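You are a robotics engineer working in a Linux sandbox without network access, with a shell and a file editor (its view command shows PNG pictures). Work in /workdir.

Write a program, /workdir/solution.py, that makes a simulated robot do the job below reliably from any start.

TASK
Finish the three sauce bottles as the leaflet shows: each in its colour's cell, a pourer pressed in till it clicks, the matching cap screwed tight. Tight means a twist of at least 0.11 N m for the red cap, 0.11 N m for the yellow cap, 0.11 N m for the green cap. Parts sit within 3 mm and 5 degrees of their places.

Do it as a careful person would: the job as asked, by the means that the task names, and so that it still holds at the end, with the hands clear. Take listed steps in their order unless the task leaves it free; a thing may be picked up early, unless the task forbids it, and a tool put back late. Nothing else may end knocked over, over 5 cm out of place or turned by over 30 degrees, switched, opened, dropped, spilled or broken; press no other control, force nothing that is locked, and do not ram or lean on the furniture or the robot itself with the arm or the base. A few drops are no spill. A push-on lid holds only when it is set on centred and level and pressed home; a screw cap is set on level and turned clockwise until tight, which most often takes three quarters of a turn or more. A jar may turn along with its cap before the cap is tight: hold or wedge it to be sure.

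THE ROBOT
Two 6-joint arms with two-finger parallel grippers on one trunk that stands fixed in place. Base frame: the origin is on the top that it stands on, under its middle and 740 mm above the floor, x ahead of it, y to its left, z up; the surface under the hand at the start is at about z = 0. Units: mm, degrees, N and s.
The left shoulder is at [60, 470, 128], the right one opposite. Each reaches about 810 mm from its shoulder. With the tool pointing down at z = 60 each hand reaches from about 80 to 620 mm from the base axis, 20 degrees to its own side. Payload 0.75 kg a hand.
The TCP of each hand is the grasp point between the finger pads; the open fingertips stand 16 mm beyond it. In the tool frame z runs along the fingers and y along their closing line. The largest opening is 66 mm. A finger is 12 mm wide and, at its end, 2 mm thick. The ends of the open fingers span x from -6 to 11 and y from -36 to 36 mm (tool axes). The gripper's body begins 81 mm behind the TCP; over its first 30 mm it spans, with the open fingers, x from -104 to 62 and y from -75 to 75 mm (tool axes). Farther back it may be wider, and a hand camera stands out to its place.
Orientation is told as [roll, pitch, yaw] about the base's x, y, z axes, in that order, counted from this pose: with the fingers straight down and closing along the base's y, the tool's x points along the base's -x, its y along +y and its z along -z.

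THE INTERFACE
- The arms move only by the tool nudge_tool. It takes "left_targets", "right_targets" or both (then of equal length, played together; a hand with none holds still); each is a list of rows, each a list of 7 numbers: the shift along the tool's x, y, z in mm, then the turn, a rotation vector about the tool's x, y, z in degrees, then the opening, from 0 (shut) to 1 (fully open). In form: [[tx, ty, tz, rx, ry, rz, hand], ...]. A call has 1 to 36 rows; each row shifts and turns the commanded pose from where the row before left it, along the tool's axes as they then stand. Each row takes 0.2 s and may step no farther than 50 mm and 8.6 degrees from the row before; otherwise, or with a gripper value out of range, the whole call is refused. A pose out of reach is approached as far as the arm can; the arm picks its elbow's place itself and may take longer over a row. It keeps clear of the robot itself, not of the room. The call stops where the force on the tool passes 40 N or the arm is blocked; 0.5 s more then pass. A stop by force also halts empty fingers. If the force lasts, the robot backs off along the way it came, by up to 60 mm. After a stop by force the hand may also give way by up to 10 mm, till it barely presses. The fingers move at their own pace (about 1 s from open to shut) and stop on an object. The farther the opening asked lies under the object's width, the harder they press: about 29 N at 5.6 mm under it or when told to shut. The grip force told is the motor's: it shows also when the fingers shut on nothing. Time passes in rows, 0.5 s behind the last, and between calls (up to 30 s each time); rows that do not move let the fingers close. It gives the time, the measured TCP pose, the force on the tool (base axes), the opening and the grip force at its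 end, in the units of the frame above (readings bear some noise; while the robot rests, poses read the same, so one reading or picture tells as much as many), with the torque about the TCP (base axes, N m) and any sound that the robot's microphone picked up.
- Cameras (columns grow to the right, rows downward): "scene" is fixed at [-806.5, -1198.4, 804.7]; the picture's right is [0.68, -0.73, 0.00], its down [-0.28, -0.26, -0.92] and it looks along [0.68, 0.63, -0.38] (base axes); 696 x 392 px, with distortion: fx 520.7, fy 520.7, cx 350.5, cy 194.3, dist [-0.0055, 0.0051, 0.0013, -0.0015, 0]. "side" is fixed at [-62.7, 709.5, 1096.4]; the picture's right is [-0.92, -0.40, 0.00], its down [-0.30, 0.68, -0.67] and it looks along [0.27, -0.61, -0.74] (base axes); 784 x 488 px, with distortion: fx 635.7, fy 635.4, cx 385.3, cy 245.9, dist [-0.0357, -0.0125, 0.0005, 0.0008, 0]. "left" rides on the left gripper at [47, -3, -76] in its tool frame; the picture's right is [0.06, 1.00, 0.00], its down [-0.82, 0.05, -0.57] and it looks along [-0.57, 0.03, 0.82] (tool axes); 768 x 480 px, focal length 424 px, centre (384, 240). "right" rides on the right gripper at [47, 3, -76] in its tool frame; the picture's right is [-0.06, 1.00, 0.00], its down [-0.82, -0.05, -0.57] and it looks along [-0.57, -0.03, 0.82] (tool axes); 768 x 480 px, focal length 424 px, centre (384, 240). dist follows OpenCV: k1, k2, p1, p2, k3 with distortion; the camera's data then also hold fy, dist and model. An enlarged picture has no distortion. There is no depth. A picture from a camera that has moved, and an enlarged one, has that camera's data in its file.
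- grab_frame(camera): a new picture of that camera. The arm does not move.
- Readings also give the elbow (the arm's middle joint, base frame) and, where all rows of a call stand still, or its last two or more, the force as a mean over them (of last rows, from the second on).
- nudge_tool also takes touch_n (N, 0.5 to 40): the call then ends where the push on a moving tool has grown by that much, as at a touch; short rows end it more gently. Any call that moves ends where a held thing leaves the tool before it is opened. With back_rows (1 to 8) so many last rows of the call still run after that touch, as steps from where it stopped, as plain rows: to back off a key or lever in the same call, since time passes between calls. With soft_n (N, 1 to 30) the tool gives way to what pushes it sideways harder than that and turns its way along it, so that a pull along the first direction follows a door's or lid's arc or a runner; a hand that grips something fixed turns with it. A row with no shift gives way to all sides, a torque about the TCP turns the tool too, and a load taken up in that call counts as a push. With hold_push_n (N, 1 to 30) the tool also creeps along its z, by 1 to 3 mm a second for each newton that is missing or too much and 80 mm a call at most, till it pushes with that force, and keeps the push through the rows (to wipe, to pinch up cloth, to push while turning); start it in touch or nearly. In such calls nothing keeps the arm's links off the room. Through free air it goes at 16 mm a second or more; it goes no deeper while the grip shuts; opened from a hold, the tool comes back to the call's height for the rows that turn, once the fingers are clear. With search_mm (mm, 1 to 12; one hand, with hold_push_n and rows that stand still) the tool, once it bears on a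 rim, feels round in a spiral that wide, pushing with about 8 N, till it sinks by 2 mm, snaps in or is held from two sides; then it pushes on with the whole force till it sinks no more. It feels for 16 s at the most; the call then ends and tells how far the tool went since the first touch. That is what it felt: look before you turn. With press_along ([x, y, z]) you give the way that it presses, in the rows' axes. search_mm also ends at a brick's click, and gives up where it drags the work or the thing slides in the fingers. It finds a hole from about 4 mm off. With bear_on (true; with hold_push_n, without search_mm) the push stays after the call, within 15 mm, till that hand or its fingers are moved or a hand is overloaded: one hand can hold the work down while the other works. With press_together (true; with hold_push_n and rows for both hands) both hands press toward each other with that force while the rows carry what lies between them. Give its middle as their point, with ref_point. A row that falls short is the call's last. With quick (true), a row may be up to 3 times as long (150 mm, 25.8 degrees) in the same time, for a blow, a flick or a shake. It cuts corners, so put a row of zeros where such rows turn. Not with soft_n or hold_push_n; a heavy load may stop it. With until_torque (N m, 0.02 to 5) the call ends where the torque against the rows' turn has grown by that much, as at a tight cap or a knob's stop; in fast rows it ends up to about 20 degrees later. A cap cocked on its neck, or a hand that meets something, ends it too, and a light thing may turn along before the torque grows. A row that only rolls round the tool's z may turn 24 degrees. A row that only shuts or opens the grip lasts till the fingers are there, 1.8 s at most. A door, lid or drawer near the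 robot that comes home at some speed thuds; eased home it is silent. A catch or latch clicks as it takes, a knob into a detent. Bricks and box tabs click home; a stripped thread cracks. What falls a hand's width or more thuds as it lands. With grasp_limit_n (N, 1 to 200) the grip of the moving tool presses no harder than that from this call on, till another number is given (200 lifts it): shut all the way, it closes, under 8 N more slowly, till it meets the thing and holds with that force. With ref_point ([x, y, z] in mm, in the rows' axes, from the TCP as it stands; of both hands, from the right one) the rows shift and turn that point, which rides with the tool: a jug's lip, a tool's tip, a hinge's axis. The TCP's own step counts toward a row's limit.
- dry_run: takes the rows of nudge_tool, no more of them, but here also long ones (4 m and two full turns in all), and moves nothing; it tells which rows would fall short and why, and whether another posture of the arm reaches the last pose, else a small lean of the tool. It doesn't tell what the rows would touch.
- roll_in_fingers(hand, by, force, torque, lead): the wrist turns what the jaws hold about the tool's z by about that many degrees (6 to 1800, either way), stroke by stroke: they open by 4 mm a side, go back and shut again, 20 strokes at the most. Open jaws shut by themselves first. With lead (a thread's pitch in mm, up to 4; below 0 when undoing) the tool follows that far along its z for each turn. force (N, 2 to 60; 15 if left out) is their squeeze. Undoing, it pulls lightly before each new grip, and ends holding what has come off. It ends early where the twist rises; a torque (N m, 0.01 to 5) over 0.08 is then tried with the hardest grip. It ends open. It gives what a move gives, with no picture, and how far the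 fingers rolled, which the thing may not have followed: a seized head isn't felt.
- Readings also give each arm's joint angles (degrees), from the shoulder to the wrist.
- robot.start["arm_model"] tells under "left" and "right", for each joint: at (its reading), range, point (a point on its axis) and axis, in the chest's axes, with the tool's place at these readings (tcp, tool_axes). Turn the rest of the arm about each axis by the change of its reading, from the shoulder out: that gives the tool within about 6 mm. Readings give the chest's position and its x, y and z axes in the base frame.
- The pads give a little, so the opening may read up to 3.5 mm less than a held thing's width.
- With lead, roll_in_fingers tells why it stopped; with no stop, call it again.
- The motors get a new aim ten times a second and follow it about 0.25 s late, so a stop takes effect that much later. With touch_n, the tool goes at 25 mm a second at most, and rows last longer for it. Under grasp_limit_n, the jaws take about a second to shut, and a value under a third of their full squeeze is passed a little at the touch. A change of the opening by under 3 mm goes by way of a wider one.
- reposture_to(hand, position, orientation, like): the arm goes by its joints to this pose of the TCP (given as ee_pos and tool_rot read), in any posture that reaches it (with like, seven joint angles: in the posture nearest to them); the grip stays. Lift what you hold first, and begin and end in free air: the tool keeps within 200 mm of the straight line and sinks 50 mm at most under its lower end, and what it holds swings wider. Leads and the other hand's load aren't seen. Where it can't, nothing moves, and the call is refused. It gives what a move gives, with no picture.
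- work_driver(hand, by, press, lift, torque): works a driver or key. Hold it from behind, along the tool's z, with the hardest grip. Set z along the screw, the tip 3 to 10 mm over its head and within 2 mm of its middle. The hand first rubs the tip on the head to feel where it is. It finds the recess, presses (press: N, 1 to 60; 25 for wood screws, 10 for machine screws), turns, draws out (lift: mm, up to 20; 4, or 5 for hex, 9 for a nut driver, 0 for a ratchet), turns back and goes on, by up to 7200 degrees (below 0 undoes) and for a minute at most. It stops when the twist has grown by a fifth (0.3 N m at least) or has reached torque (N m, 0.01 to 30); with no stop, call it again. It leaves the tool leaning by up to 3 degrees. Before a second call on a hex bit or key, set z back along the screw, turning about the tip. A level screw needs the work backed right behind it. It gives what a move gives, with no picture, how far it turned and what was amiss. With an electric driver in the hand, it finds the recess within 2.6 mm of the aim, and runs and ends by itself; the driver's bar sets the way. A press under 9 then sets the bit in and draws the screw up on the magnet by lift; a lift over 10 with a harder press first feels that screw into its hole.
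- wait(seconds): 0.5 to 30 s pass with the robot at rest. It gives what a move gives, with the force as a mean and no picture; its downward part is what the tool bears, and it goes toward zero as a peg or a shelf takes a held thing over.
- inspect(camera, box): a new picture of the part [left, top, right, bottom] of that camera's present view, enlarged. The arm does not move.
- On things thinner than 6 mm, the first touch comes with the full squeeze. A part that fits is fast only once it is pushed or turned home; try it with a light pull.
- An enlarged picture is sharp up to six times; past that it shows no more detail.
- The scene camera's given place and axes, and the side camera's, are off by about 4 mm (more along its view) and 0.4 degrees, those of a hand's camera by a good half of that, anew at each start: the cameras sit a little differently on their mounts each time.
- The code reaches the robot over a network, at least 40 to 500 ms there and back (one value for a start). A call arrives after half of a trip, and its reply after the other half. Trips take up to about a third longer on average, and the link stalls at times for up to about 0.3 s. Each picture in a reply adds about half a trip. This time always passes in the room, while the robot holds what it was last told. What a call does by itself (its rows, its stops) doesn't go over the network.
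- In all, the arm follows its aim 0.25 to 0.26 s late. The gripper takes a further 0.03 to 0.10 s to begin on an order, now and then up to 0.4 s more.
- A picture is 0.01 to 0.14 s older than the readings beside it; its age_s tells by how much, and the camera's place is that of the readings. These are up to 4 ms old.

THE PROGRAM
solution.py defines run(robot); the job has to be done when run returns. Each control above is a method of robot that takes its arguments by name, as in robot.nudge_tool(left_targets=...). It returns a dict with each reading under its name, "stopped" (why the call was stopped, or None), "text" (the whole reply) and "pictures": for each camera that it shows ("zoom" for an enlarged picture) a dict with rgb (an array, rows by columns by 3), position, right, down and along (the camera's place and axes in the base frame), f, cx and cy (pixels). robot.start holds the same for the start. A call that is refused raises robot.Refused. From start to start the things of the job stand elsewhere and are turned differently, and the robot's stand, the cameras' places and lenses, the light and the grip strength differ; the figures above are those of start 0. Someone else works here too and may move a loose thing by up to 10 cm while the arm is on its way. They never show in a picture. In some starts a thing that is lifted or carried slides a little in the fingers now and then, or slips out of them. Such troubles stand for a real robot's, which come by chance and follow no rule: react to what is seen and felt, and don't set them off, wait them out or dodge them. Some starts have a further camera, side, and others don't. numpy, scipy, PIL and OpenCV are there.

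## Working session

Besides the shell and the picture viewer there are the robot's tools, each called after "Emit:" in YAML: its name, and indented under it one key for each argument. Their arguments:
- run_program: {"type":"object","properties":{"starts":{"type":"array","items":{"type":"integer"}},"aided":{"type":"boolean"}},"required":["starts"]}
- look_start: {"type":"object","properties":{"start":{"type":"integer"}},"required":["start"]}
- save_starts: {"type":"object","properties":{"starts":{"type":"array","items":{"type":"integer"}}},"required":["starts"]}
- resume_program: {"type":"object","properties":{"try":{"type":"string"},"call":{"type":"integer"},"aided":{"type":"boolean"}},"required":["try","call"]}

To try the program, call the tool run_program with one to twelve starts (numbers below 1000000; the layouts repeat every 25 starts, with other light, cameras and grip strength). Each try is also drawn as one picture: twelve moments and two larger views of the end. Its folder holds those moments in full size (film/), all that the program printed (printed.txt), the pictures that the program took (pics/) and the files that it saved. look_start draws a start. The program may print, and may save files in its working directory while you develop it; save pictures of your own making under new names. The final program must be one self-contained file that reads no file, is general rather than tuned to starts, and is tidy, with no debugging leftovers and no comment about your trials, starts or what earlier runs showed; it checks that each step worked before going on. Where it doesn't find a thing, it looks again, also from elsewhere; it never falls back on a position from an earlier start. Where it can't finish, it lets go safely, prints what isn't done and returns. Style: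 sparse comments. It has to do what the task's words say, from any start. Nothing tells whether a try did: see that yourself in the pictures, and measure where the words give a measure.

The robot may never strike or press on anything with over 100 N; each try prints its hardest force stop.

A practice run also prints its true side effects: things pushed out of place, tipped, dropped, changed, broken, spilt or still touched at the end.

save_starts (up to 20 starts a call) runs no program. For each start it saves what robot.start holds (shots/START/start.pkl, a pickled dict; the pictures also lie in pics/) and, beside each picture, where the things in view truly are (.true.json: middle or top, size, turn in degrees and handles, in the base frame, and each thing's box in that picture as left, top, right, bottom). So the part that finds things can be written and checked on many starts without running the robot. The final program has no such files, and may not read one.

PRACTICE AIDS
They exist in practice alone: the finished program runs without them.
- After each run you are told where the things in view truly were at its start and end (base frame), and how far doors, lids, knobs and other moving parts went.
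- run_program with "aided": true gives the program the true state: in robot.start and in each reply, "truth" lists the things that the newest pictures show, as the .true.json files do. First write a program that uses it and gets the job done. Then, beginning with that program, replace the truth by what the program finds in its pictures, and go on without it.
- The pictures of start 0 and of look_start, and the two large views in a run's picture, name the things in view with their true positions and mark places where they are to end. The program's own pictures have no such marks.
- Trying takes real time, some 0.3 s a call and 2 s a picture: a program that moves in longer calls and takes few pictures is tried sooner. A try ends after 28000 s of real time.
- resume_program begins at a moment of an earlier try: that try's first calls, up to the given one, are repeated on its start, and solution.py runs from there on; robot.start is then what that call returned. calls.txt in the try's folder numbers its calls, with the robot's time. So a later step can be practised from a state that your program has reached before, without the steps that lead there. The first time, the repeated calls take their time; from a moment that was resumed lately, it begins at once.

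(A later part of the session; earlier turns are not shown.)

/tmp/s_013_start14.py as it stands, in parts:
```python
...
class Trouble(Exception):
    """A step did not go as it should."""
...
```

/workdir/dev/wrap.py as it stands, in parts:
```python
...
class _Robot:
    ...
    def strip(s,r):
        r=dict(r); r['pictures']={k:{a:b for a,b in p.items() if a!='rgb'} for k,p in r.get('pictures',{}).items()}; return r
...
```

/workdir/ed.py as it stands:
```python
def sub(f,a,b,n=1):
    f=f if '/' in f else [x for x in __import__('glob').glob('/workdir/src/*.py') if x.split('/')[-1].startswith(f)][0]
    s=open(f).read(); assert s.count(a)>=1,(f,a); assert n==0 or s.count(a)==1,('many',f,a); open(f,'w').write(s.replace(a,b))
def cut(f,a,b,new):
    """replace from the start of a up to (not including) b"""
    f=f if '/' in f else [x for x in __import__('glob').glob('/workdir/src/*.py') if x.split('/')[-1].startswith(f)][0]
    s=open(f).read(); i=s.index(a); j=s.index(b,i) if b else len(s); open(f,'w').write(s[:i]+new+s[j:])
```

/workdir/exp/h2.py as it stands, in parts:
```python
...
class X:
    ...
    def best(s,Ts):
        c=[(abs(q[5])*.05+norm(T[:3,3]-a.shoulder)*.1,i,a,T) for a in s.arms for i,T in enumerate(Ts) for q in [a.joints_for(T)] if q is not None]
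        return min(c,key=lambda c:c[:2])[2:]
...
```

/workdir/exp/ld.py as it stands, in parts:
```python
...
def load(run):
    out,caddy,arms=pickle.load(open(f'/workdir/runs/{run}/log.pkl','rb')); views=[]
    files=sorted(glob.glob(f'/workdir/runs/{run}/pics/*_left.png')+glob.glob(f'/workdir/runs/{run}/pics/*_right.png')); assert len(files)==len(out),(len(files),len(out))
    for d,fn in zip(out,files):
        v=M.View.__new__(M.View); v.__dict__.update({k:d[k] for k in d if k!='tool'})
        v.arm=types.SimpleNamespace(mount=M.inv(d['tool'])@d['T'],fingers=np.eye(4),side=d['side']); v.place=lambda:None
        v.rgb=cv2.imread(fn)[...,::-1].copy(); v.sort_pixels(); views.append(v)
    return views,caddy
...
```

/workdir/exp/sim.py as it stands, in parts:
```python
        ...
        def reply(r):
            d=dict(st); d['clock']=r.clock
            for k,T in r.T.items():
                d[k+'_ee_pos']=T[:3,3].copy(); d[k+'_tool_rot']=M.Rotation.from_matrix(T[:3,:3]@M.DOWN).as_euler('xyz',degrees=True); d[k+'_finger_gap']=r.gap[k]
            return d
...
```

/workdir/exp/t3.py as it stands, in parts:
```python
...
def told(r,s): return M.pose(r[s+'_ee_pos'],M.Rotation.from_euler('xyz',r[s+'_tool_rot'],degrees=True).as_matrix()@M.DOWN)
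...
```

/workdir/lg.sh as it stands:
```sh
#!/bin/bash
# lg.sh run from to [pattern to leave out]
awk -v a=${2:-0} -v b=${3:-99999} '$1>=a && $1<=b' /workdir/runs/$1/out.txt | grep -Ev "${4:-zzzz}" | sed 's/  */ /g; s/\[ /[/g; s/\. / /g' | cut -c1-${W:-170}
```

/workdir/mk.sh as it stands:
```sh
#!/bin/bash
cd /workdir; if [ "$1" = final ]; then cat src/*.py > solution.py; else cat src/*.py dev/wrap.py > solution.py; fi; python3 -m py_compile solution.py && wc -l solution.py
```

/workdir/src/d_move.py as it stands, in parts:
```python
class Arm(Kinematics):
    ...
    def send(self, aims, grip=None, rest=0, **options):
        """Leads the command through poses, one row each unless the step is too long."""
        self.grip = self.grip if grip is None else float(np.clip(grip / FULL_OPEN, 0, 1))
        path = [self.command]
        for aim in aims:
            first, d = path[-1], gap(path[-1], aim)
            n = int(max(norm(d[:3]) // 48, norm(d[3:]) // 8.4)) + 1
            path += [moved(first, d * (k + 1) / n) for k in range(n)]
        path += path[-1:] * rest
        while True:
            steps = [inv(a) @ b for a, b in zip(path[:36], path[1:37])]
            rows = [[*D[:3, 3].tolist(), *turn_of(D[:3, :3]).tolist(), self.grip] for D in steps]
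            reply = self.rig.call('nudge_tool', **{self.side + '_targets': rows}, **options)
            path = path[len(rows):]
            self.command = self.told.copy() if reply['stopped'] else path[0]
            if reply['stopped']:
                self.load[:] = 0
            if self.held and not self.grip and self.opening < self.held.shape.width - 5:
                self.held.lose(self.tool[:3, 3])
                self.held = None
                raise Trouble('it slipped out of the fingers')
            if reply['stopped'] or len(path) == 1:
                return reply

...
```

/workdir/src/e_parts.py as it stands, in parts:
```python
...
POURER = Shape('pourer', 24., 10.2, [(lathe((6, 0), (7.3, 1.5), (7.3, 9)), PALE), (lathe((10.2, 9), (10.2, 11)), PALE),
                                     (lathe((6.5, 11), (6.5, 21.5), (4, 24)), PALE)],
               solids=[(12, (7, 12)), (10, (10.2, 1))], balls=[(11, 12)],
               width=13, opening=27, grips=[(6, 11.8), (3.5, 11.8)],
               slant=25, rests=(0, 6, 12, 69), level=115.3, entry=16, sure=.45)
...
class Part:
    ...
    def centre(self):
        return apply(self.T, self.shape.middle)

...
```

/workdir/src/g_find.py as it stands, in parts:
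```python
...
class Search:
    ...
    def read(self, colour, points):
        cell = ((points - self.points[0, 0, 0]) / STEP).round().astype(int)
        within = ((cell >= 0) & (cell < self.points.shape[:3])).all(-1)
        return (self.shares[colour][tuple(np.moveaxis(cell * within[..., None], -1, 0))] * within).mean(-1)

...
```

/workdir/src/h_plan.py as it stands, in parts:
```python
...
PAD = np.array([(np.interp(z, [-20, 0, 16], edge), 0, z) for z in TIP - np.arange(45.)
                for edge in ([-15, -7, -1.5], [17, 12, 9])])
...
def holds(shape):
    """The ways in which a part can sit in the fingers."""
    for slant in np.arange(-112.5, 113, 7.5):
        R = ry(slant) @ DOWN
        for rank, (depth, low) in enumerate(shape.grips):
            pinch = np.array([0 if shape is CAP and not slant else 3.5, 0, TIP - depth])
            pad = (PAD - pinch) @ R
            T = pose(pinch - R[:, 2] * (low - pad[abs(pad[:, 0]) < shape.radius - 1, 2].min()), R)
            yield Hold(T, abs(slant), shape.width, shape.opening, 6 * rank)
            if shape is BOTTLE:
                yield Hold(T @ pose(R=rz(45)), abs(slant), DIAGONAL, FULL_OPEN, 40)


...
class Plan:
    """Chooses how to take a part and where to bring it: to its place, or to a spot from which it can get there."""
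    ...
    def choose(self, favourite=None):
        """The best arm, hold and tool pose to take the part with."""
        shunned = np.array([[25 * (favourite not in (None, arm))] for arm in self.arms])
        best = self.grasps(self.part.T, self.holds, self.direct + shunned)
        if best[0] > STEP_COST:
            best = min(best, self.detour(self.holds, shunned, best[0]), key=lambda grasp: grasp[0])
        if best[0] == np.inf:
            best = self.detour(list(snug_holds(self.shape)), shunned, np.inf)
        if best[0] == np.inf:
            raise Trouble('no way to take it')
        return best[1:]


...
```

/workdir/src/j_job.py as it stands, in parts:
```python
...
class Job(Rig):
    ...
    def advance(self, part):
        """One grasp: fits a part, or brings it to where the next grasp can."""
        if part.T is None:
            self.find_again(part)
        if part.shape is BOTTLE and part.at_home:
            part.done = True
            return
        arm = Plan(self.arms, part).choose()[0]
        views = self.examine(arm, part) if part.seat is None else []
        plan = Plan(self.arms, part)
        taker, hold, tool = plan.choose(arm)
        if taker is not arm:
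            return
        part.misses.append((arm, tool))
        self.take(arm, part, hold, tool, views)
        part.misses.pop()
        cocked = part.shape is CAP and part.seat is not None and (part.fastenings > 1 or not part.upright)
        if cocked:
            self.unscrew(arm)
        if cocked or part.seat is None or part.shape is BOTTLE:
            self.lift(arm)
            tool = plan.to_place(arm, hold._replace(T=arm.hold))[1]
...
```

```bash
cd /workdir && cat > exp/takes.py <<'E'
import glob,re,sys,numpy as np,collections
S=collections.defaultdict(list)
for f in sorted(glob.glob('runs/%s*/out.txt'%sys.argv[1])):
    L=open(f).read().split('\n'); cur=None
    for l in L:
        m=re.search(r'> take (\w+) \w(bottle|pourer|cap)\[.*?\] t(\d+) hold\(slant (\d+) w (\d+)',l)
        if m: cur=(m.group(2),min([0,69,90,109,180],key=lambda t:abs(t-int(m.group(3)))),int(m.group(4)),int(m.group(5))); g=None; continue
        if cur:
            m=re.search(r' g ([\d.]+) F',l)
            if m: g=m.group(1)
            if 'take TROUBLE' in l: S[cur].append('X:'+l.split('TROUBLE')[1].strip()[12:27]+' g'+str(g)+' '+f.split('/')[1]); cur=None
            elif re.search(r'> (lift|fasten|unscrew)',l): S[cur].append('ok'); cur=None
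for k in sorted(S): print(k,S[k].count('ok'),[x for x in S[k] if x!='ok'])
E
python3 exp/takes.py '01[2345]'
```

```text
('bottle', 0, 0, 42) 67 ['X: gNone 012_start20', 'X:did not get rou g60.1 012_start20', 'X: gNone 012_start20', 'X:did not get rou g60.2 015_start19']
('bottle', 0, 7, 42) 10 []
('bottle', 0, 15, 42) 7 []
('bottle', 0, 22, 42) 3 []
('bottle', 69, 15, 42) 1 []
('bottle', 90, 30, 42) 0 ['X: gNone 015_start11']
('bottle', 90, 45, 42) 3 []
('bottle', 90, 52, 42) 4 ['X: gNone 015_start19', 'X: gNone 015_start19', 'X: gNone 015_start19', 'X: gNone 015_start19', 'X: gNone 015_start19', 'X: gNone 015_start19', 'X: gNone 015_start19', 'X: gNone 015_start19', 'X: gNone 015_start19', 'X:fore the finger g59.4 015_start24']
('bottle', 90, 52, 57) 3 []
('bottle', 90, 60, 42) 6 []
('bottle', 90, 90, 42) 3 []
('bottle', 90, 97, 42) 2 []
('bottle', 90, 105, 42) 1 []
('bottle', 90, 112, 42) 1 []
('cap', 0, 0, 31) 105 ['X:fore the finger g46.8 013_start14', 'X:did not get rou g46.5 015_start15', 'X:did not get rou g46.4 015_start15', 'X:fore the finger g46.9 015_start22']
('cap', 0, 7, 31) 2 []
('cap', 0, 15, 31) 2 []
('cap', 90, 52, 31) 2 []
('cap', 90, 60, 31) 2 []
('cap', 90, 67, 31) 2 []
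('cap', 90, 75, 31) 1 []
('pourer', 0, 0, 13) 54 ['X:fore the finger g26.9 013_start9', 'X:fore the finger g26.4 014_start2']
('pourer', 0, 7, 13) 14 ['X:fore the finger g26.7 013_start1', 'X:did not close o g19.2 013_start4', 'X:did not get rou g26.3 013_start9', 'X:fore the finger g26.8 014_start13', 'X:fore the finger g26.8 015_start18']
('pourer', 0, 15, 13) 9 []
('pourer', 0, 22, 13) 5 ['X:did not close o g0.0 014_start16', 'X:did not close o g0.0 014_start16', 'X:did not close o g0.2 014_start16', 'X:did not close o g0.0 014_start16', 'X:did not close o g0.0 014_start16']
('pourer', 69, 22, 13) 1 ['X:did not close o g0.1 014_start16']
('pourer', 69, 30, 13) 3 ['X:did not close o g19.4 015_start23', 'X:did not close o g19.1 015_start23']
('pourer', 69, 37, 13) 1 ['X:did not close o g19.4 015_start23', 'X:did not close o g19.6 015_start23']
('pourer', 69, 45, 13) 1 ['X:did not close o g19.3 015_start16', 'X:did not close o g19.0 015_start16', 'X:did not close o g19.4 015_start16']
('pourer', 69, 52, 13) 1 ['X:did not close o g0.1 014_start16']
('pourer', 109, 90, 13) 3 []
('pourer', 109, 90, 24) 4 ['X:did not close o g0.7 014_start16']
('pourer', 109, 90, 25) 1 []
('pourer', 109, 105, 13) 1 ['X:did not close o g0.0 014_start16', 'X:did not close o g0.2 014_start16', 'X:did not close o g0.0 014_start16']
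```

```bash
cd /workdir && cat src/g_find.py
```

```text
# ---------------------------------------------------------------- finding things

STEP = 4.
TABLE_LOW, TABLE_HIGH = np.array([60., -620.]), np.array([680., 620.])


def block(low, high, heights):
    axes = [np.arange(a, b, STEP) for a, b in zip(low, high)]
    return np.stack(np.meshgrid(*axes, heights, indexing='ij'), -1).astype(np.float32)


def map_at(image, points):
    """Reads a map of the table."""
    cell = np.clip(((points[..., :2] - TABLE_LOW) / STEP).round().astype(int), 0, np.subtract(image.shape, 1))
    return image[cell[..., 0], cell[..., 1]]


def class_shares(views, caddy, points):
    """For each class and point of a block, the share of the pictures that show that class there."""
    counts = np.zeros((8, *points.shape[:3]), np.uint8)
    for view in views:
        ground = points[:, :, 0]
        shown = (np.linalg.norm(ground - view.T[:3, 3], axis=2) < 640) & (view.labels_at(ground) != HIDDEN)
        if shown.any():
            columns = points[shown].reshape(-1, points.shape[2], 3)
            labels = np.full(points.shape[:3], HIDDEN, np.uint8)
            labels[shown] = np.concatenate([np.where(view.behind(caddy, P), HIDDEN, view.labels_at(P))
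                                            for P in np.array_split(columns, len(columns) // 4000 + 1)])
            for c in (WOOD, RED, YELLOW, GREEN, PALE, BLUE):
                counts[c] += labels == c
    return counts / np.maximum(counts.sum(0), 2.5, dtype=np.float32)


def find_slab(image, edge, out, allowed):
    """The place on a map of the table where an outline is most plainly brighter inside than outside."""
    best = -9, None
    for yaw in np.arange(-35, 35, 1.):
        kernel = np.zeros((121, 121), np.float32)
        for d in (-6, -3, 3, 6):
            cells = ((edge + d * out) @ rz(yaw).T / STEP).round().astype(int) + 60
            np.add.at(kernel, (cells[:, 0], cells[:, 1]), -np.sign(d) / (2 * len(edge)))
        scores = cv2.filter2D(image.astype(np.float32), -1, kernel, borderType=cv2.BORDER_REPLICATE) * allowed
        if scores.max() > best[0]:
            at = TABLE_LOW + STEP * np.array(np.unravel_index(scores.argmax(), scores.shape))
            best = scores.max(), pose([*at, 0], rz(yaw))
    return best


def map_table(room, views):
    """Finds the leaflet and the two boards."""
    points = block(TABLE_LOW, TABLE_HIGH, [3.])
    shares, points = class_shares(views, room.caddy, points)[..., 0], points[:, :, 0]
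    edge, out = rectangle_edges((30, 0, 0), (30, 210), (4, 40))
    front = out[:, 0] < .5
    score, T = find_slab(shares[PALE], edge[front], out[front], points[..., 0] > 400)
    room.leaflet = T if score > .45 else None
    levels = []
    for view in views:
        xy = view.project(points + UP * 5)
        wood, level = sample(view.labels, xy, True) == WOOD, np.log(sample(view.rgb, xy)[..., 1] + 10.)
        if wood.sum() > 500:
            levels.append(np.ma.array(level - np.median(level[wood]), mask=~wood))
    level = np.ma.median(np.ma.array(levels), axis=0).filled(0)
    room.boards = []
    for half, side in (((120, 50), 1), ((110, 75), -1)):
        score, T = find_slab(np.clip(level / .25, -.3, 1), *rectangle_edges((0, 0, 0), half, (30, 15)),
                             side * points[..., 1] > 0)
        if score > .4:
            room.boards.append((T, (*half, 10)))
        if score > .4 and side < 0:
            rings = min((apply(T, grid([-77, 0, 77], [y], [0])) for y in (-37, 37)),
                        key=lambda at: map_at(level, at[:, None] + ring(9, 0, 8)).mean())
            room.boards += [(pose(at), (14, 20)) for at in rings]


def map_cloths(room, views):
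    """Finds what else covers the table."""
    points = block(TABLE_LOW, TABLE_HIGH, [3.])
    shares, points = class_shares(views, room.caddy, points)[..., 0], points[:, :, 0]
    covered = (shares[WOOD] < .3) & (shares.sum(0) > .3) & (room.distance(points + UP * 15) > 12)
    room.cloth = ndimage.distance_transform_edt(~ndimage.binary_opening(covered, np.ones((7, 7)))) * STEP
    room.seen = shares.sum(0) > .7


def resting_ways(shape):
    """Ways in which a cap or a pourer may stand or lie."""
    if shape is CAP:
        return [np.eye(3)] + [rz(yaw) @ ry(90) for yaw in range(0, 180, 30)]
    return [np.eye(3), rx(180)] + [rz(yaw) @ ry(90) for yaw in range(0, 360, 45)]


# Spots on a bottle's faces: four on the white field, six on the colour.
SKIN = np.array([[rz(90 * k) @ (21, y, z) for z in (52, 66, 74, 30, 12) for y in (-10, 10)] for k in range(4)])


def skin_scores(views, part, poses):
    """How well a bottle's labels and colour show for each of many poses."""
    P = np.einsum('nij,fkj->nfki', poses[:, :3, :3], SKIN) + poses[:, None, None, :3, 3]
    out = np.einsum('nij,fj->nfi', poses[:, :3, :3], SKIN.mean(1) * [1, 1, 0] / 21)
    hits, seen = np.zeros((2, *P.shape[:3]))
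    for view in views:
        sight = view.T[:3, 3] - P[:, :, 0]
        facing = (sight * out).sum(2) > .25 * np.linalg.norm(sight, axis=2)
        labels = view.labels_at(P.reshape(len(P), -1, 3)).reshape(P.shape[:3])
        shown = facing[..., None] & (labels != HIDDEN) & ~view.behind(part.room.caddy, P)
        seen += shown
        hits += shown & (labels == [PALE] * 4 + [part.colour] * 6)
    return np.prod([hits[..., k].sum((1, 2)) / (seen[..., k].sum((1, 2)) + 2)
                    for k in (slice(0, 4), slice(4, 6), slice(6, 10))], axis=0)


def right_colour(views, part, T):
    """Whether no other sauce's colour shows more on a part than its own."""
    points = lathe(*[(.6 * part.shape.radius, share * part.shape.height) for share in (.15, .35, .7)])
    counts = np.bincount(np.concatenate([view.labels_at(apply(T, points)) for view in views]), minlength=8)
    return counts[part.colour] >= counts[list(COLOURS)].max()


def best_fit(views, part, guesses, reaches):
    """Fits from several starts; upright is given the benefit of the doubt."""
    fits = [fit_part(views, part, T, (6, 6, 6, 15, 15, 15), reaches) for T in guesses]
    fits = [fit for fit in fits if fit and right_colour(views, part, fit['T'])]
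    return max(fits, key=lambda fit: fit['share'] + .04 * (fit['T'][2, 2] > .97), default=None)


class Search:
    """Looks for parts in a block of space."""

    def __init__(self, room, views, low, high):
        self.room, self.views = room, views
        self.points = block(low, high, np.arange(2, 124, STEP))
        self.shares = class_shares(views, room.caddy, self.points)

    def read(self, colour, points):
        cell = ((points - self.points[0, 0, 0]) / STEP).round().astype(int)
        within = ((cell >= 0) & (cell < self.points.shape[:3])).all(-1)
        return (self.shares[colour][tuple(np.moveaxis(cell * within[..., None], -1, 0))] * within).mean(-1)

    def views_of(self, point):
        views = [view for view in self.views if view.labels_at(point[None])[0] != HIDDEN
                 and not view.behind(self.room.caddy, point)]
        return sorted(views, key=lambda view: -norm(view.T[:3, 3] - point))[-6:]

    def seeds(self, part):
        """Places where the part's colour stands out from what is about it."""
        own, n = self.shares[part.colour], 3 if part.shape is POURER else 5
        peak = ndimage.uniform_filter(own, n) - .7 * ndimage.uniform_filter(own, 2 * n + 5, mode='constant')
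        peak[:, :, 23 if part.shape is BOTTLE else 17:] = 0
        tops = (peak == ndimage.maximum_filter(peak, (2 * n + 1, 2 * n + 1, 61))) & (peak > .15)
        spots = self.points[tops].astype(float)
        worth = peak[tops] + .7 * self.read(WOOD, spots[:, None] * [1, 1, 0] + ring(2 * part.shape.radius + 8, 6, 12))
        spots = spots[np.argsort(-worth)]
        return [spot for spot in spots[self.room.distance(spots + UP * 12, [part]) > 1] if len(self.views_of(spot)) > 1]

    def bottle_guesses(self, part, seed):
        """The likeliest ways for a bottle to stand or lie at a seed."""
        core, neck = lathe((13, 10), (13, 34), (13, 78))[::6], lathe((5, 104))[::8]
        around = lathe((12, -9), (33, 10), (33, 45), (33, 76))[::6]
        spots = grid(np.arange(-20, 21, 5), np.arange(-20, 21, 5), (0, 10)) + seed * [1, 1, 0]

        def placings(R, count):
            feet = spots - R[:, 2] * [22, 22, 0] - UP * (BOTTLE.pieces[0][0] @ R[2]).min()
            inside, top, outside = [feet[:, None] + points @ R.T for points in (core, neck, around)]
            score = self.read(part.colour, inside) + .5 * self.read(PALE, top) - .7 * self.read(part.colour, outside)
            return [pose(foot, R) for foot in feet[np.argsort(-score)[:count]]]

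        lying = [ry(tilt) for tilt in (25, 47, 69, 90, 100)] + [ry(90) @ rz(45)]
        lying = np.array([T for yaw in range(0, 360, 12) for R in lying for T in placings(rz(yaw) @ R, 6)])
        likeliest = lying[np.argsort(-skin_scores(self.views_of(seed), part, lying))[:3]]
        return [placings(rz(yaw), 1)[0] for yaw in (0, 30, 60)] + list(likeliest)

    def candidates(self, part):
        """Places worth a closer look, each with the poses to start from."""
        for seed in self.seeds(part)[:10]:
            if part.shape is BOTTLE:
                yield seed, self.bottle_guesses(part, seed)
            else:
                yield seed, [pose(seed - R @ part.shape.middle, R) for R in resting_ways(part.shape)]
        for x in CELL_X.values() if part.shape is BOTTLE else ():
            T = self.room.caddy @ pose([x, 0, BOTTLE.level])
            yield apply(T, BOTTLE.middle), [T]

    def find(self, part):
        """The pose of a part among the things that are not yet known, or None."""
        best = dict(share=part.shape.sure)
        for seed, guesses in self.candidates(part):
            views = self.views_of(seed)
            fit = best_fit(views, part, guesses, (8, 5, 3, 2, 1))
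            if fit and fit['share'] > best['share']:
                best = fit if self.room.distance(apply(fit['T'], part.shape.middle), [part]) > 3 else best
            if best['share'] > 1.33 * part.shape.sure:
                break
        return best.get('T')
```

```bash
cd /workdir && cat runs/015_start15/printed.txt | uniq -c; grep -E 'TROUBLE|> finish' runs/015_start15/out.txt | grep -Ev 'advance|enter TROUBLE' | cut -c1-120 | head -70
```

```text
      6 bottle of the green cell: not found
      3 cap of the yellow cell: it does not go in
      2 cap of the red cell: the fingers did not get round it
      1 cap of the yellow cell: it is not home
      2 cap of the yellow cell: it does not go in
      3 bottle of the green cell: not found
      1 cap of the yellow cell: it does not go in
      2 cap of the yellow cell: it slipped out of the fingers
      1 Not done: cap of the yellow cell, cap of the green cell, bottle of the green cell, pourer of the green cell
      1 1348 calls
  61   103 > finish ybottle[247.  10.  55.] t0
 102   208 > finish rbottle[319.  -8.  21.] t89
 181   376 > finish gbottle
 219   451 !  find_again TROUBLE not found
 260   544 !  find_again TROUBLE not found
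 301   643 !  find_again TROUBLE not found
 304   669 > finish gbottle
 342   739 !  find_again TROUBLE not found
 383   832 !  find_again TROUBLE not found
 424   937 !  find_again TROUBLE not found
 427   956 > finish ypourer[ 311. -314.   23.] t0
 460  1008 > finish rpourer[ 402. -389.   23.] t9
 496  1064 > finish ycap[ 216. -347.   19.] t0
 654  1371 > finish rcap[ 213. -469.   18.] t0
 672  1406 !  take TROUBLE the fingers did not get round it
 689  1436 !  take TROUBLE the fingers did not get round it
 758  1588 > finish ycap[ 110. -251.   17.] t0
 996  2155 > finish gbottle
1034  2228 !  find_again TROUBLE not found
1075  2311 !  find_again TROUBLE not found
1116  2403 !  find_again TROUBLE not found
1119  2420 > finish ycap[ 162. -110.   19.] t0
1299  2845 !  screw TROUBLE it slipped out of the fingers
1299  2845 !  fasten TROUBLE it slipped out of the fingers
1344  2984 !  screw TROUBLE it slipped out of the fingers
1344  2984 !  fasten TROUBLE it slipped out of the fingers
```

```bash
cd /workdir && W=150 ./lg.sh 015_start15 496 545 'fit held|caddy (left|right)' | head -90; W=150 ./lg.sh 015_start15 660 690 'fit held|caddy (left|right)' | head -60
```

```text
 496 1064 top pourer share 1.00 [0.2 0.4 -0 ]
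 496 1064 < find_seat True 
 496 1064 < next_part ycap[216 -347 19.] t0 
 496 1064 > finish ycap[216 -347 19.] t0
 496 1064 > advance ycap[216 -347 19.] t0
 496 1064 < choose [right hold(slant 0 w 31 [0 0 22.7]) T[215.8 -347.1 24.3] z[1 -0 -100.]] 
 496 1064 > examine right ycap[216 -347 19.] t0
 497 1069  r 18 [221.7 -328.7 128 ] g 66.2 F [9.6 6.9 -0.2] tz -0.02 q6 57.4
 499 1073  r 14 [202.2 -388.2 120.7] g 66.2 F [6.7 7.5 3.5] tz -0.07 q6 -36.6
 501 1077  r 14 [240.2 -368.3 118.8] g 66.2 F [-8.5 -4.2 -0.6] tz -0.07 q6 -127.8
 502 1077 best cap ('0.86', array([0.2, -0.1, 0.7, 0.1, 0.5, -0.1]), 'T[216.2 -347.3 2.2] z[-0 0 100.]')
 502 1077 hollow 498 0.02 T[216.2 -347.3 37.2] z[0 -0 -100.]
 502 1077 hollow 500 -0.00 T[216.2 -347.3 37.2] z[0 -0 -100.]
 502 1077 hollow 502 0.02 T[216.2 -347.3 37.2] z[0 -0 -100.]
 502 1077 < examine [v498 v500 v502] 
 502 1077 < choose [right hold(slant 0 w 31 [0 0 22.7]) T[216.2 -347.3 24.9] z[0 -0 -100.]] 
 502 1077 > take right ycap[216 -347 20.] t0 hold(slant 0 w 31 [0 0 22.7]) T[216.2 -347.3 24.9] z[0 -0 -100.] [v498 v500 v502]
 503 1083  r 21 [211.2 -359.6 76.9] g 47.0 F [4.5 3.3 2.3] tz -0.03 q6 28.0
 504 1083 fit cap 4 share 0.86 last 0.84 [0.2 0 0.6 0.2 -0.1 0 ]
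 505 1085  r 7 [209.6 -359.9 66.2] g 47.0 F [-1 1.8 6.2] tz -0.01 q6 28.2
 506 1087  r 7 [211.4 -359 64.8] g 47.0 F [-0.2 -0.4 7.6] tz 0.01 q6 28.5
 507 1089  r 7 [211.1 -361.5 65.7] g 47.0 F [1.4 -1.1 6.2] tz 0.08 q6 27.9
 508 1091  r 7 [210.5 -361.4 65.2] g 47.0 F [1 -1 5.7] tz 0.07 q6 28.1
 508 1091 settle 4 [-0.5 -1.3 -0.3 -0 -0.2 0.1]
 509 1093  r 8 [210 -358.4 24.1] g 47.0 F [1.8 0.3 7.7] tz -0.05 q6 28.7
 510 1095  r 3 [209.7 -358.4 23 ] g 29.5 F [-0.2 0 10.3] tz -0.05 q6 28.5
 510 1095 > lift right
 511 1097 truth yellow cap [206.0, -349.0, 49.0] -17.0 0
 511 1097  r 7 [210.9 -358.7 54.6] g 29.5 F [0.8 1.5 -10 ] tz 0.02 q6 28.0
 512 1097 hold T[-0.4 0.1 20.4] z[0 -0 -100.]
 512 1097 < lift v512 
 512 1097 > enter right T[391.2 -135.3 129.2] z[0 0 -100.]
 512 1097 > line_up right T[391.2 -135.3 129.2] z[0 0 -100.]
 513 1097 hold T[-0.4 0.1 20.4] z[0 -0 -100.]
 514 1105 truth yellow cap [385.0, -179.0, 213.0] 171.0 1
 514 1105  r 28 [391.9 -186.4 218.2] g 29.5 F [14.7 12.9 5.3] tz -0.04 q6 -157.5
 515 1105 hold T[-0.5 0.2 20.3] z[1 -0 -100.]
 515 1105 top pourer share 1.00 [0.2 -0.3 0 ]
 515 1105 < sight_place T[391 -136 108.7] z[-0 0 100.] 
 516 1108 truth yellow cap [385.0, -190.0, 183.0] 171.0 0
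 516 1108  r 2 [392 -197.7 188 ] g 29.5 F [13.1 13.2 4.7] tz -0.04 q6 -159.0
 517 1108 hold T[-0.5 0.2 20.3] z[1 -0 -100.]
 517 1108 top pourer share 1.00 [-0.3 0 0 ]
 517 1108 < sight_place T[390.7 -136.2 108.7] z[-0 0 100.] 
 518 1110 truth yellow cap [387.0, -145.0, 170.0] 171.0 0
 518 1110  r 3 [394.4 -152.8 176.2] g 29.5 F [-11.6 -12.2 -6.5] tz 0.08 q6 -155.0
 519 1112 truth yellow cap [384.0, -144.0, 157.0] 171.0 0
 519 1112  r 7 [391.2 -151.7 162.6] g 29.5 F [1.9 1.5 5.2] tz -0.02 q6 -154.7
 520 1114 truth yellow cap [385.0, -144.0, 153.0] 171.0 1
 520 1114  r 7 [392.3 -151.2 159 ] g 29.5 F [-10.1 -10.8 -3.9] tz 0.02 q6 -154.9
 521 1116 truth yellow cap [386.0, -142.0, 159.0] 171.0 0
 521 1116  r 7 [392.8 -149.3 164.3] g 29.5 F [1.1 0.5 5 ] tz -0.01 q6 -154.5
 522 1118 truth yellow cap [385.0, -145.0, 156.0] 171.0 1
 522 1118  r 7 [392.6 -152.1 161.4] g 29.5 F [-5.9 -6.1 0.6] tz 0.05 q6 -154.8
 523 1120 truth yellow cap [386.0, -142.0, 159.0] 171.0 1
 523 1120  r 7 [393.4 -149.8 164.2] g 29.5 F [1.9 1.8 5.6] tz 0.05 q6 -154.7
 524 1122 truth yellow cap [385.0, -143.0, 155.0] 171.0 1
 524 1122  r 7 [392.2 -150.3 160.2] g 29.5 F [-2.4 -3.2 0.7] tz 0.08 q6 -154.6
 524 1122 settle 6 [-0.4 0.7 -2 -0.1 0.1 -0 ]
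 525 1122 hold T[-0.5 0.2 20.3] z[1 -0 -100.]
 525 1122 < line_up T[391.2 -135.8 129 ] z[0 -0 -100.] cpu 3
 526 1126 truth yellow cap [385.0, -144.0, 126.0] 171.0 1
 526 1126  r 16 [391.6 -151 131.3] g 29.5 F [1.8 2.9 4.8] tz -0.06 q6 -154.6
 526 1126 < lower 2.08 
 527 1127  r 2 [392.2 -150.9 130.2] g 29.5 F [7.6 7.5 6.6] tz 0.02 q6 -154.6
 528 1130 truth yellow cap [385.0, -144.0, 168.0] 171.0 1
 528 1130  r 10 [391.8 -151.9 173.6] g 29.5 F [0.6 0.4 -6.9] tz -0.02 q6 -154.4
 528 1130 > line_up right T[391.2 -135.8 129 ] z[0 -0 -100.]
 529 1130 hold T[-0.6 0.3 20.3] z[1 -0 -100.]
 530 1133 truth yellow cap [395.0, -192.0, 219.0] 171.0 0
 530 1133  r 3 [401.9 -198.9 224.3] g 29.4 F [-0.1 0.4 -7 ] tz -0.07 q6 -160.2
 531 1133 hold T[-0.6 0.2 20.3] z[1 -1 -100.]
 531 1133 top pourer share 1.00 [0.2 -0.2 0 ]
 531 1133 < sight_place T[391 -135.7 108.7] z[-0 0 100.] 
 532 1136 truth yellow cap [384.0, -196.0, 181.0] 171.0 1
 532 1136  r 2 [390.3 -203.3 186.4] g 29.4 F [14.3 10.9 4.1] tz 0.02 q6 -159.4
 533 1136 hold T[-0.6 0.2 20.3] z[1 -1 -100.]
 533 1136 top pourer share 1.00 [0.5 -0.2 0 ]
 533 1136 < sight_place T[391.1 -135.7 108.6] z[-0 -0 100.] 
 534 1137 truth yellow cap [386.0, -141.0, 168.0] 171.0 0
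 534 1137  r 3 [392.9 -148.6 173.4] g 29.4 F [-11.7 -12.2 -6.6] tz 0.03 q6 -154.5
 535 1139 truth yellow cap [384.0, -142.0, 158.0] 171.0 0
 535 1139  r 7 [391.6 -149.8 163.6] g 29.4 F [1.4 0.3 4.9] tz -0.01 q6 -154.4
 536 1141  r 7 [390.6 -150.9 164.3] g 29.4 F [2.4 1.8 5.6] tz 0.02 q6 -154.6
 537 1143 truth yellow cap [387.0, -144.0, 157.0] 171.0 1
 537 1143  r 7 [393.9 -151.1 161.9] g 29.4 F [2.1 1.6 5.5] tz 0.01 q6 -154.9
 538 1145  r 7 [393.2 -150.5 162.7] g 29.4 F [0.9 0.4 5.7] tz 0.02 q6 -154.6
 538 1145 settle 4 [0.8 0.3 0.5 -0.1 -0.1 -0.1]
 539 1145 hold T[-0.6 0.2 20.3] z[1 -1 -100.]
 539 1145 < line_up T[391.6 -135.3 128.9] z[0 0 -100.] cpu 3
 660 1386 best cap ('0.88', array([-0.1, -0.7, 3.5, 0 , -0.4, 1 ]), 'T[212.4 -470 3.7] z[-0 0 100.]')
 660 1386 hollow 656 -0.03 T[212.3 -469.8 38.7] z[0 -0 -100.]
 660 1386 hollow 658 -0.02 T[212.3 -469.8 38.7] z[0 -0 -100.]
 660 1386 hollow 660 0.04 T[212.3 -469.8 38.7] z[0 -0 -100.]
 660 1386 < examine [v656 v658 v660] 
 660 1386 < choose [right hold(slant 0 w 31 [0 0 22.7]) T[212.3 -469.8 26.4] z[0 -0 -100.]] 
 660 1386 > take right rcap[212 -470 21.] t0 hold(slant 0 w 31 [0 0 22.7]) T[212.3 -469.8 26.4] z[0 -0 -100.] [v656 v658 v660]
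 661 1388  r 4 [198.6 -477.7 90.8] g 46.5 F [10.8 1.3 1.8] tz 0.02 q6 -34.4
 662 1388 fit cap 4 share 0.89 last 0.82 [-0.2 -0.1 -0 0 0.1 -0.4]
 663 1389  r 7 [199.7 -480.7 72.9] g 46.5 F [8 1.5 2.4] tz 0.02 q6 -39.1
 664 1391  r 7 [200.3 -479.9 72.1] g 46.5 F [6.1 -1.7 2.9] tz 0.04 q6 -39.5
 665 1394  r 7 [200.4 -480 72.5] g 46.5 F [4.8 -1.3 4.7] tz 0.05 q6 -40.2
 666 1396  r 7 [201 -479.8 72.8] g 46.5 F [1.3 0.4 5.7] tz 0.0 q6 -39.7
 667 1398  r 7 [200.9 -479.3 72.7] g 46.5 F [-3.9 -1.6 6.3] tz 0.0 q6 -39.4
 668 1399  r 7 [200.6 -480.7 72.9] g 46.5 F [0.1 -2.3 6.6] tz 0.01 q6 -39.8
 669 1401  r 7 [201 -479.9 73 ] g 46.5 F [0.1 -1.4 6.3] tz 0.0 q6 -40.0
 670 1403  r 7 [200.3 -480.7 73.6] g 46.5 F [-0.4 -2 5.7] tz 0.01 q6 -39.4
 671 1405  r 7 [200.4 -480 73.5] g 46.5 F [-0.6 -2 3.7] tz 0.04 q6 -39.2
 671 1405 settle 9 [2 -1.9 7.7 -0.4 -0.8 -0.1]
 672 1406  r 10 [200.2 -479.9 73.4] g 46.5 F [0.1 -1.5 2.7] tz 0.05 q6 -39.2
 672 1406 ! take TROUBLE the fingers did not get round it
 672 1406 ! advance TROUBLE the fingers did not get round it
 672 1406 > free_hands rcap[212 -470 21.] t0
 673 1407  r 4 [235 -489.1 167.7] g 46.5 F [-2.4 -1.2 -7.4] tz 0.04 q6 -38.1
 674 1408  r 2 [234.5 -489.3 168.2] g 54.5 F [-0.3 -2.1 -7.3] tz 0.05 q6 -38.0
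 675 1410  r 7 [242.2 -485.4 212.6] g 54.5 F [-6.5 -1.7 -7.9] tz 0.1 q6 -37.4
 675 1410 > advance rcap[212 -470 21.] t0
 675 1410 < choose [right hold(slant 0 w 31 [0 0 22.7]) T[212.2 -470 26.4] z[0 0 -100.]] 
 675 1410 > examine right rcap[212 -470 21.] t0
 676 1412  r 5 [199.8 -484.3 127.5] g 65.5 F [-0.5 -1.1 6 ] tz -0.07 q6 -23.9
 678 1416  r 13 [225.3 -460.5 126.2] g 65.5 F [-9.2 1.1 -3.8] tz 0.08 q6 57.8
 680 1419  r 13 [215.7 -491.4 119.9] g 65.5 F [9.2 -4.5 1.7] tz 0.19 q6 106.9
 681 1419 best cap ('0.88', array([0.8, 0.1, -0.2, 0 , -0.5, 2.9]), 'T[212.9 -469.9 3.5] z[-1 -0 100.]')
 681 1419 hollow 677 0.04 T[212.6 -470 38.5] z[1 0 -100.]
 681 1419 hollow 679 0.01 T[212.6 -470 38.5] z[1 0 -100.]
 681 1419 hollow 681 0.01 T[212.6 -470 38.5] z[1 0 -100.]
 681 1419 < examine [v677 v679 v681] 
 681 1419 < choose [right hold(slant 0 w 31 [0 0 22.7]) T[212.7 -469.9 26.2] z[1 0 -100.]] 
 681 1419 > take right rcap[213 -470 21.] t0 hold(slant 0 w 31 [0 0 22.7]) T[212.7 -469.9 26.2] z[1 0 -100.] [v677 v679 v681]
 682 1425  r 20 [197.4 -478.5 89.4] g 46.5 F [-2 -0.6 5.5] tz -0.07 q6 28.0
 683 1425 fit cap 4 share 0.89 last 0.86 [-0.8 0.1 -0.2 -0.1 0.3 0.5]
 684 1427  r 7 [199.4 -478.3 68.7] g 46.6 F [-2.6 -3 5.8] tz 0.08 q6 27.7
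 685 1429  r 7 [200.1 -477.8 66 ] g 46.4 F [-2.9 -2 7.7] tz 0.04 q6 27.6
 686 1431  r 7 [200.2 -476.6 67.2] g 46.4 F [-3.2 -1.2 7.3] tz 0.03 q6 28.2
 687 1433  r 7 [199.5 -478.4 67.9] g 46.4 F [-0.1 -0.2 6.4] tz 0.01 q6 27.3
 688 1435  r 7 [199.5 -477 68.8] g 46.4 F [1.4 0.5 5.8] tz -0.03 q6 28.3
 688 1435 settle 5 [1 0 3.1 -0.1 -0.3 -0.2]
 689 1436  r 9 [199.4 -477 68.7] g 46.4 F [2.2 0.2 6.2] tz 0.0 q6 28.3
 689 1436 ! take TROUBLE the fingers did not get round it
 689 1436 ! advance TROUBLE the fingers did not get round it
 689 1436 > free_hands rcap[212 -470 21.] t0
 690 1437  r 3 [209.8 -478.5 121.5] g 46.4 F [3.5 -1.5 -8.7] tz 0.04 q6 29.3
```

```bash
cd /workdir && python3 - <<'E'
import pickle
R=pickle.load(open('runs/015_start15/replies.pkl','rb'))
print(R[0][2]['arm_model']['right']['range'])
for n in (661,663,671,672,682,684,688,689,703,704,705,706,707,708,709):
    name,kw,r=R[n]
    print(n,name,r.get('right_ee_pos'),r.get('right_tool_rot'),r.get('right_joint angles'),r.get('stopped'))
print(R[672][2]['text'])
E
W=150 ./lg.sh 015_start15 692 712 'fit held|caddy (left|right)|hollow' | head -40
```

```text
[[-175.0, 175.0], [-104.0, 70.0], [0.0, 0.0], [2.0, 178.0], [-175.0, 175.0], [-105.0, 126.0], [-175.0, 175.0]]
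661 nudge_tool [198.6, -477.7, 90.8] [0.8, 8.3, 38.7] [2.8, -32.2, 0.0, 146.9, -4.4, 72.6, -34.4] None
663 nudge_tool [199.7, -480.7, 72.9] [-0.5, 4.4, 40.9] [0.3, -33.4, 0.0, 151.1, -3.6, 65.5, -39.1] None
671 nudge_tool [200.4, -480.0, 73.5] [-0.5, 3.9, 40.7] [0.2, -33.7, 0.0, 151.1, -3.3, 65.3, -39.2] None
672 nudge_tool [200.2, -479.9, 73.4] [-0.5, 3.9, 40.7] [0.2, -33.7, 0.0, 151.1, -3.3, 65.3, -39.2] None
682 nudge_tool [197.4, -478.5, 89.4] [-3.9, 1.7, -26.8] [0.3, -35.8, 0.0, 148.9, -2.9, 70.3, 28.0] None
684 nudge_tool [199.4, -478.3, 68.7] [-4.1, 1.4, -25.3] [1.0, -32.9, 0.0, 151.7, -3.4, 64.3, 27.7] None
688 nudge_tool [199.5, -477.0, 68.8] [-4.1, 1.6, -25.8] [1.2, -32.7, 0.0, 151.6, -3.2, 64.5, 28.3] None
689 nudge_tool [199.4, -477.0, 68.7] [-4.1, 1.6, -25.8] [1.2, -32.7, 0.0, 151.6, -3.2, 64.4, 28.3] None
703 nudge_tool [197.4, -478.1, 25.1] [-2.0, 3.9, 2.6] [-0.3, -24.8, 0.0, 156.9, -2.7, 51.8, -1.2] None
704 nudge_tool [198.6, -479.5, 54.7] [-2.3, 3.8, 2.1] [-0.4, -30.3, 0.0, 153.3, -2.8, 60.9, -1.2] None
705 grab_frame None None None None
706 grab_frame None None None None
707 nudge_tool [370.6, -257.3, 222.0] [3.8, -3.5, -160.9] [35.8, 6.3, 0.0, 83.5, -2.7, 94.7, -163.6] None
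708 grab_frame None None None None
709 nudge_tool [372.6, -271.2, 188.4] [3.6, -2.9, -160.3] [33.9, 4.9, 0.0, 91.6, -2.8, 87.1, -165.7] None
clock: 1405.6
left_ee_pos: [233.8, 427.5, 282.0]
left_tool_rot: [1.8, -3.8, -2.5]
left_force: [-0.8, -0.5, -0.7]
left_ft_torque: [0.03, -0.01, -0.03]
left_finger_gap: 65.4
left_gripper_force: 0.0
left_joint angles: [16.8, -35.0, 0.0, 110.9, -2.8, 101.0, 13.7]
left_elbow: [-61.3, 505.4, 405.8]
right_ee_pos: [200.2, -479.9, 73.4]
right_tool_rot: [-0.5, 3.9, 40.7]
right_force: [0.1, -1.5, 2.7]
right_ft_torque: [0.02, 0.0, 0.05]
right_finger_gap: 46.5
right_gripper_force: 0.0
right_joint angles: [0.2, -33.7, 0.0, 151.1, -3.3, 65.3, -39.2]
right_elbow: [-56.2, -472.3, 410.6]
right hand out of reach, approached as far as the arm can: row 1 (row 1: the arm would meet the robot's body; short by 3.0 mm and 0.0 degrees)
right joints allow a turn about the tool's z of: [70.0, 0.0]
chest position: [-0.1, -0.0, 128.0]
chest axes: [[1.0, 0.0, 0.0], [0.0, 1.0, 0.0], [0.0, 0.0, 1.0]]
 692 1441  r 7 [221.5 -477.4 165.6] g 54.7 F [-0.1 -2.4 -6.5] tz 0.05 q6 29.1
 692 1441 > advance rcap[212 -470 21.] t0
 692 1441 < choose [right hold(slant 0 w 31 [0 0 22.7]) T[212.2 -469.8 26 ] z[0 0 -100.]] 
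 692 1441 > examine right rcap[212 -470 21.] t0
 693 1442  r 4 [194.5 -480.4 127.4] g 65.7 F [-0.2 -0.3 3.9] tz 0.02 q6 19.4
 695 1446  r 13 [225.5 -482.1 122 ] g 65.7 F [-7.8 3.6 0 ] tz 0.18 q6 89.9
 697 1449  r 9 [223.3 -462.2 124.3] g 65.7 F [-8.9 -0.4 -3.6] tz -0.1 q6 57.4
 698 1449 best cap ('0.88', array([0.8, 0.2, 0.4, 0 , -0.5, -2.8]), 'T[213 -469.6 3.6] z[-1 0 100.]')
 698 1449 < examine [v694 v696 v698] 
 698 1449 < choose [right hold(slant 0 w 31 [0 0 22.7]) T[212.8 -469.6 26.3] z[1 -0 -100.]] 
 698 1449 > take right rcap[213 -470 21.] t0 hold(slant 0 w 31 [0 0 22.7]) T[212.8 -469.6 26.3] z[1 -0 -100.] [v694 v696 v698]
 699 1452  r 10 [198.6 -477.8 77.6] g 46.7 F [10 1.3 1.9] tz -0.06 q6 -0.2
 700 1452 fit cap 4 share 0.88 last 0.85 [-1 -0.7 -0.4 -0.2 0.4 0.7]
 701 1455  r 7 [197.6 -477.8 66.1] g 46.7 F [-2.1 -0.8 7.7] tz 0.04 q6 -0.2
 701 1455 settle 1 [-0.6 0.4 0.6 -0 -0.2 0.1]
 702 1457  r 9 [198.1 -478.1 26.1] g 46.7 F [-1.6 1.2 8.5] tz 0.01 q6 -1.2
 703 1459  r 3 [197.4 -478.1 25.1] g 29.4 F [1 1 11.] tz -0.03 q6 -1.2
 703 1459 > lift right
 704 1460 truth red cap [201.0, -475.0, 47.0] -150.0 0
 704 1460  r 6 [198.6 -479.5 54.7] g 29.4 F [2.7 0.6 -9.2] tz 0.01 q6 -1.2
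 705 1460 fit cap of the red cell NONE
 705 1460 hold T[-0.5 0.1 21.6] z[1 0 -100.]
 705 1460 < lift v705 
 705 1460 > enter right T[375.8 -209.7 130.4] z[1 -0 -100.]
 705 1460 > line_up right T[375.8 -209.7 130.4] z[1 -0 -100.]
 706 1460 hold T[-0.6 0.1 21.6] z[1 0 -100.]
 707 1468 truth red cap [364.0, -250.0, 215.0] 49.0 1
 707 1468  r 28 [370.6 -257.3 222 ] g 29.4 F [-10.6 -8.2 -7.1] tz -0.01 q6 -163.6
 708 1468 hold T[-0.7 0.1 21.4] z[1 0 -100.]
 708 1468 top pourer share 1.00 [-0.5 -0.1 0 ]
 708 1468 < sight_place T[375.5 -210.4 108.8] z[0 0 100.] 
 709 1470 truth red cap [366.0, -264.0, 181.0] 49.0 0
 709 1470  r 2 [372.6 -271.2 188.4] g 29.4 F [12.2 9 4.6] tz -0.03 q6 -165.7
 710 1470 hold T[-0.8 0.1 21.5] z[1 1 -100.]
 710 1470 top pourer share 1.00 [-0 0.2 0 ]
 710 1470 < sight_place T[375.3 -209.9 108.8] z[0 0 100.] 
 711 1472 truth red cap [371.0, -219.0, 171.0] 49.0 0
 711 1472  r 3 [378 -225.8 178.8] g 29.4 F [-9.5 -8.7 -3.3] tz 0.03 q6 -161.3
 712 1474 truth red cap [368.0, -219.0, 154.0] 49.0 1
 712 1474  r 7 [375.4 -226.1 161.2] g 29.4 F [1.6 -0.8 5.6] tz 0.02 q6 -160.5
```

```bash
cd /workdir && cat > exp/short.py <<'E'
import pickle,glob,sys,re
for f in sorted(glob.glob('runs/%s*/replies.pkl'%sys.argv[1])):
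    R=pickle.load(open(f,'rb'))
    for n,(name,kw,r) in enumerate(R):
        for l in r.get('text','').split('\n'):
            if re.match(r'(left|right) ',l) and 'joints allow' not in l: print(f.split('/')[1],n,len(next(iter(kw.values()))) if name=='nudge_tool' else '',r.get('stopped'),l[:230].replace('hand out of reach, approached as far as the arm can','OOR'))
E
python3 exp/short.py '01[345]' | cut -c1-200 | awk '{k=$1; c[k]++; if (c[k]<=7) print}'
```

```text
015_start15 661 4 None right OOR: row 3 (row 3: the arm would meet the robot's body; short by 13.0 mm and 4.0 degrees)
015_start15 663 7 None right OOR: row 4 (row 4: the arm would meet the robot's body; short by 3.0 mm and 0.0 degrees)
015_start15 668 7 None right OOR: row 5 (row 5: the arm would meet the robot's body; short by 3.0 mm and 0.0 degrees)
015_start15 670 7 None right OOR: row 5 (row 5: the arm would meet the robot's body; short by 3.0 mm and 0.0 degrees)
015_start15 672 10 None right OOR: row 1 (row 1: the arm would meet the robot's body; short by 3.0 mm and 0.0 degrees)
015_start15 682 20 None right OOR: row 19 (row 19: the arm would meet the robot's body; short by 11.0 mm and 0.0 degrees)
015_start15 689 9 None right OOR: row 1 (row 1: the arm would meet the robot's body; short by 4.0 mm and 0.0 degrees)
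```

```bash
cd /workdir && python3 - <<'E'
from ed import *
sub('d',"""            self.command = self.told.copy() if reply['stopped'] else path[0]
            if reply['stopped']:
                self.load[:] = 0
""","""            short = reply['stopped'] or 'out of reach' in reply['text']
            self.command = self.told.copy() if short else path[0]
            if short:
                self.load[:] = 0
""")
sub('d',"""            if reply['stopped'] or len(path) == 1:""","""            if short or len(path) == 1:""")
sub('h',"""        if best[0] == np.inf:
            raise Trouble('no way to take it')
        return best[1:]""","""        return best[1:]""")
sub('h','''"""The best arm, hold and tool pose to take the part with."""''','''"""The best arm, hold and tool pose to take the part with; None for each if there is no way."""''')
sub('j',"""        arm = Plan(self.arms, part).choose()[0]
""","""        arm = Plan(self.arms, part).choose()[0] or self.arms[int(part.centre[1] < 0)]
""")
sub('j',"""        if taker is not arm:
            return
""","""        if taker is None:
            raise Trouble('no way to take it')
        if taker is not arm:
            return
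""")
sub('h',"""            pad = (PAD - pinch) @ R
""","""            pad, low = (PAD - pinch) @ R, low + 2 * (shape is POURER and abs(slant) > shape.slant)
""")
sub('e',"grips=[(6, 11.8), (3.5, 11.8)]","grips=[(6, 12.2), (3.5, 12.2)]")
E
cat exp/pl.py | head -60; ./mk.sh
```

```text
"""pl.py seed mode [layouts]: offline planner. mode 0 real layouts, 1 parts strewn near the caddy"""
from ld import *
import time,sim
seed,mode=int(sys.argv[1]),int(sys.argv[2])
def build(s):
    rng=np.random.default_rng(seed*100+s)
    rob=sim.fake(M,s); arms=[M.Arm(k,None,rob.start) for k in('left','right')]
    room=M.Room(); tr=things(s)
    shape=M.block(M.TABLE_LOW,M.TABLE_HIGH,[3.]).shape[:2]
    room.seen=np.ones(shape,bool); room.cloth=np.full(shape,200.)
    for t in tr:
        n=t['name']; c=np.array(t['centre'])
        if 'caddy' in n: room.caddy=M.pose(c*[1,1,0],M.rz(t['yaw']))
        elif 'board' in n: room.boards.append((M.pose(c*[1,1,0],M.rz(t['yaw'])),(t['size'][0]/2,t['size'][1]/2,10)))
        elif 'leaflet' in n: R=M.rz(t['yaw']+90); room.leaflet=M.pose(c*[1,1,0]-R[:,0]*96,R)
    if room.leaflet is None: room.leaflet=M.pose([504,0,0])
    for t in tr:
        n=t['name']; c=np.array(t['centre'])
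        if mode==0 and any(w in n for w in('bottle','cap','pourer')) and 'board' not in n:
            p=[p for p in room.parts if p.loose is None and p.shape.name in n and (p.colour==M.PALE or M.COLOURS[p.colour] in n)][0]
            R=M.rz(t['yaw'])
            for k in range(50):
                if t['tilt']>10: R=M.rz(t['yaw']+180*rng.integers(2) if k<6 and t['tilt']==90 and p.shape is M.BOTTLE else rng.uniform(0,360))@M.ry(t['tilt'])@M.rz(45*(c[2]==28 and p.shape is M.BOTTLE))
                p.loose=M.pose(c-R@p.shape.middle,R)
                if room.distance(M.apply(p.loose,p.shape.points)+[0,0,10],[p]).min()>(-6 if k<6 else -1): break
    if mode:
        for p in room.parts:
            lie=rng.random()<.5; reach=rng.choice([25,60,200])
            while True:
                R=M.rz(rng.uniform(0,360))@M.ry(lie*(rng.choice([69,109]) if p.shape is M.POURER else 90))
                T=M.pose([rng.uniform(150,520),rng.uniform(-400,400),-(p.shape.points@R[2]).min()],R); P=M.apply(T,np.r_[p.shape.points,(p.shape.points+np.roll(p.shape.points,16,0))/2])
                d=room.distance(P*[1,1,0]+[0,0,5],[p]).min(); dc=M.solid_distance(P,[(room.caddy@M.pose(M.UP*23),(116,44,23))]).min()
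                if d>(1 if lie else 10) and dc<reach and P[:,0].min()>130: break
            p.loose=T
    return arms,room
def gapto(room,p): return room.distance(M.apply(p.T,p.shape.points),[p]).min()
if __name__=='__main__':
  for s in ([int(a) for a in sys.argv[3:]] or range(25)):
    arms,room=build(s); out=[]; t0=time.time(); job=M.Job.__new__(M.Job); job.arms,job.room=arms,room
    for p in room.parts:
        if p.loose is None: p.done=True; p.seat=M.pose([M.CELL_X[p.cell],0,p.shape.level])
    while p:=job.next_part():
        txt=''; p.rounds+=1
        for step in range(6):
            plan=M.Plan(arms,p)
            try: arm,hold,G=plan.choose()
            except M.Trouble:
                keep=[(o,o.loose,o.seat,o.done) for o in room.parts if o is not p]; alone=''
                for which,tag in((lambda o:o.seat is not None,'EMPTY-OK'),(lambda o:True,'ALONE-OK')):
                    for o,*_ in keep:
                        if which(o): o.loose=o.seat=None; o.done=False
                    try: M.Plan(arms,p).choose(); alone=tag; break
                    except M.Trouble: pass
                for o,a,b,c in keep: o.loose,o.seat,o.done=a,b,c
                L=M.inv(room.caddy)@p.T
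                txt+='FAIL<<(%d,%d t%d gap %d; local %d,%d h%d %s)'%(*p.centre[:2],M.angle(p.T[:3,2],M.UP),gapto(room,p),*M.apply(L,p.shape.middle)[:2],M.heading(L[:3,2]),alone); p.rounds=3; break
            txt+='%s%d/%d%s'%(arm.side[0],hold.slant,M.angle(G[:3,2],-M.UP),'S%d'%hold.cost if hold.opening not in(p.shape.opening,66) else '')
            cost,H=plan.to_place(arm,hold)
            if cost<np.inf: txt+='=%d'%cost; p.seat=p.home; p.done=True; break
            cost,H=plan.to_table(arm,hold); T=H@hold.T; tilt=M.angle(T[:3,2],M.UP)
2152 solution.py
```

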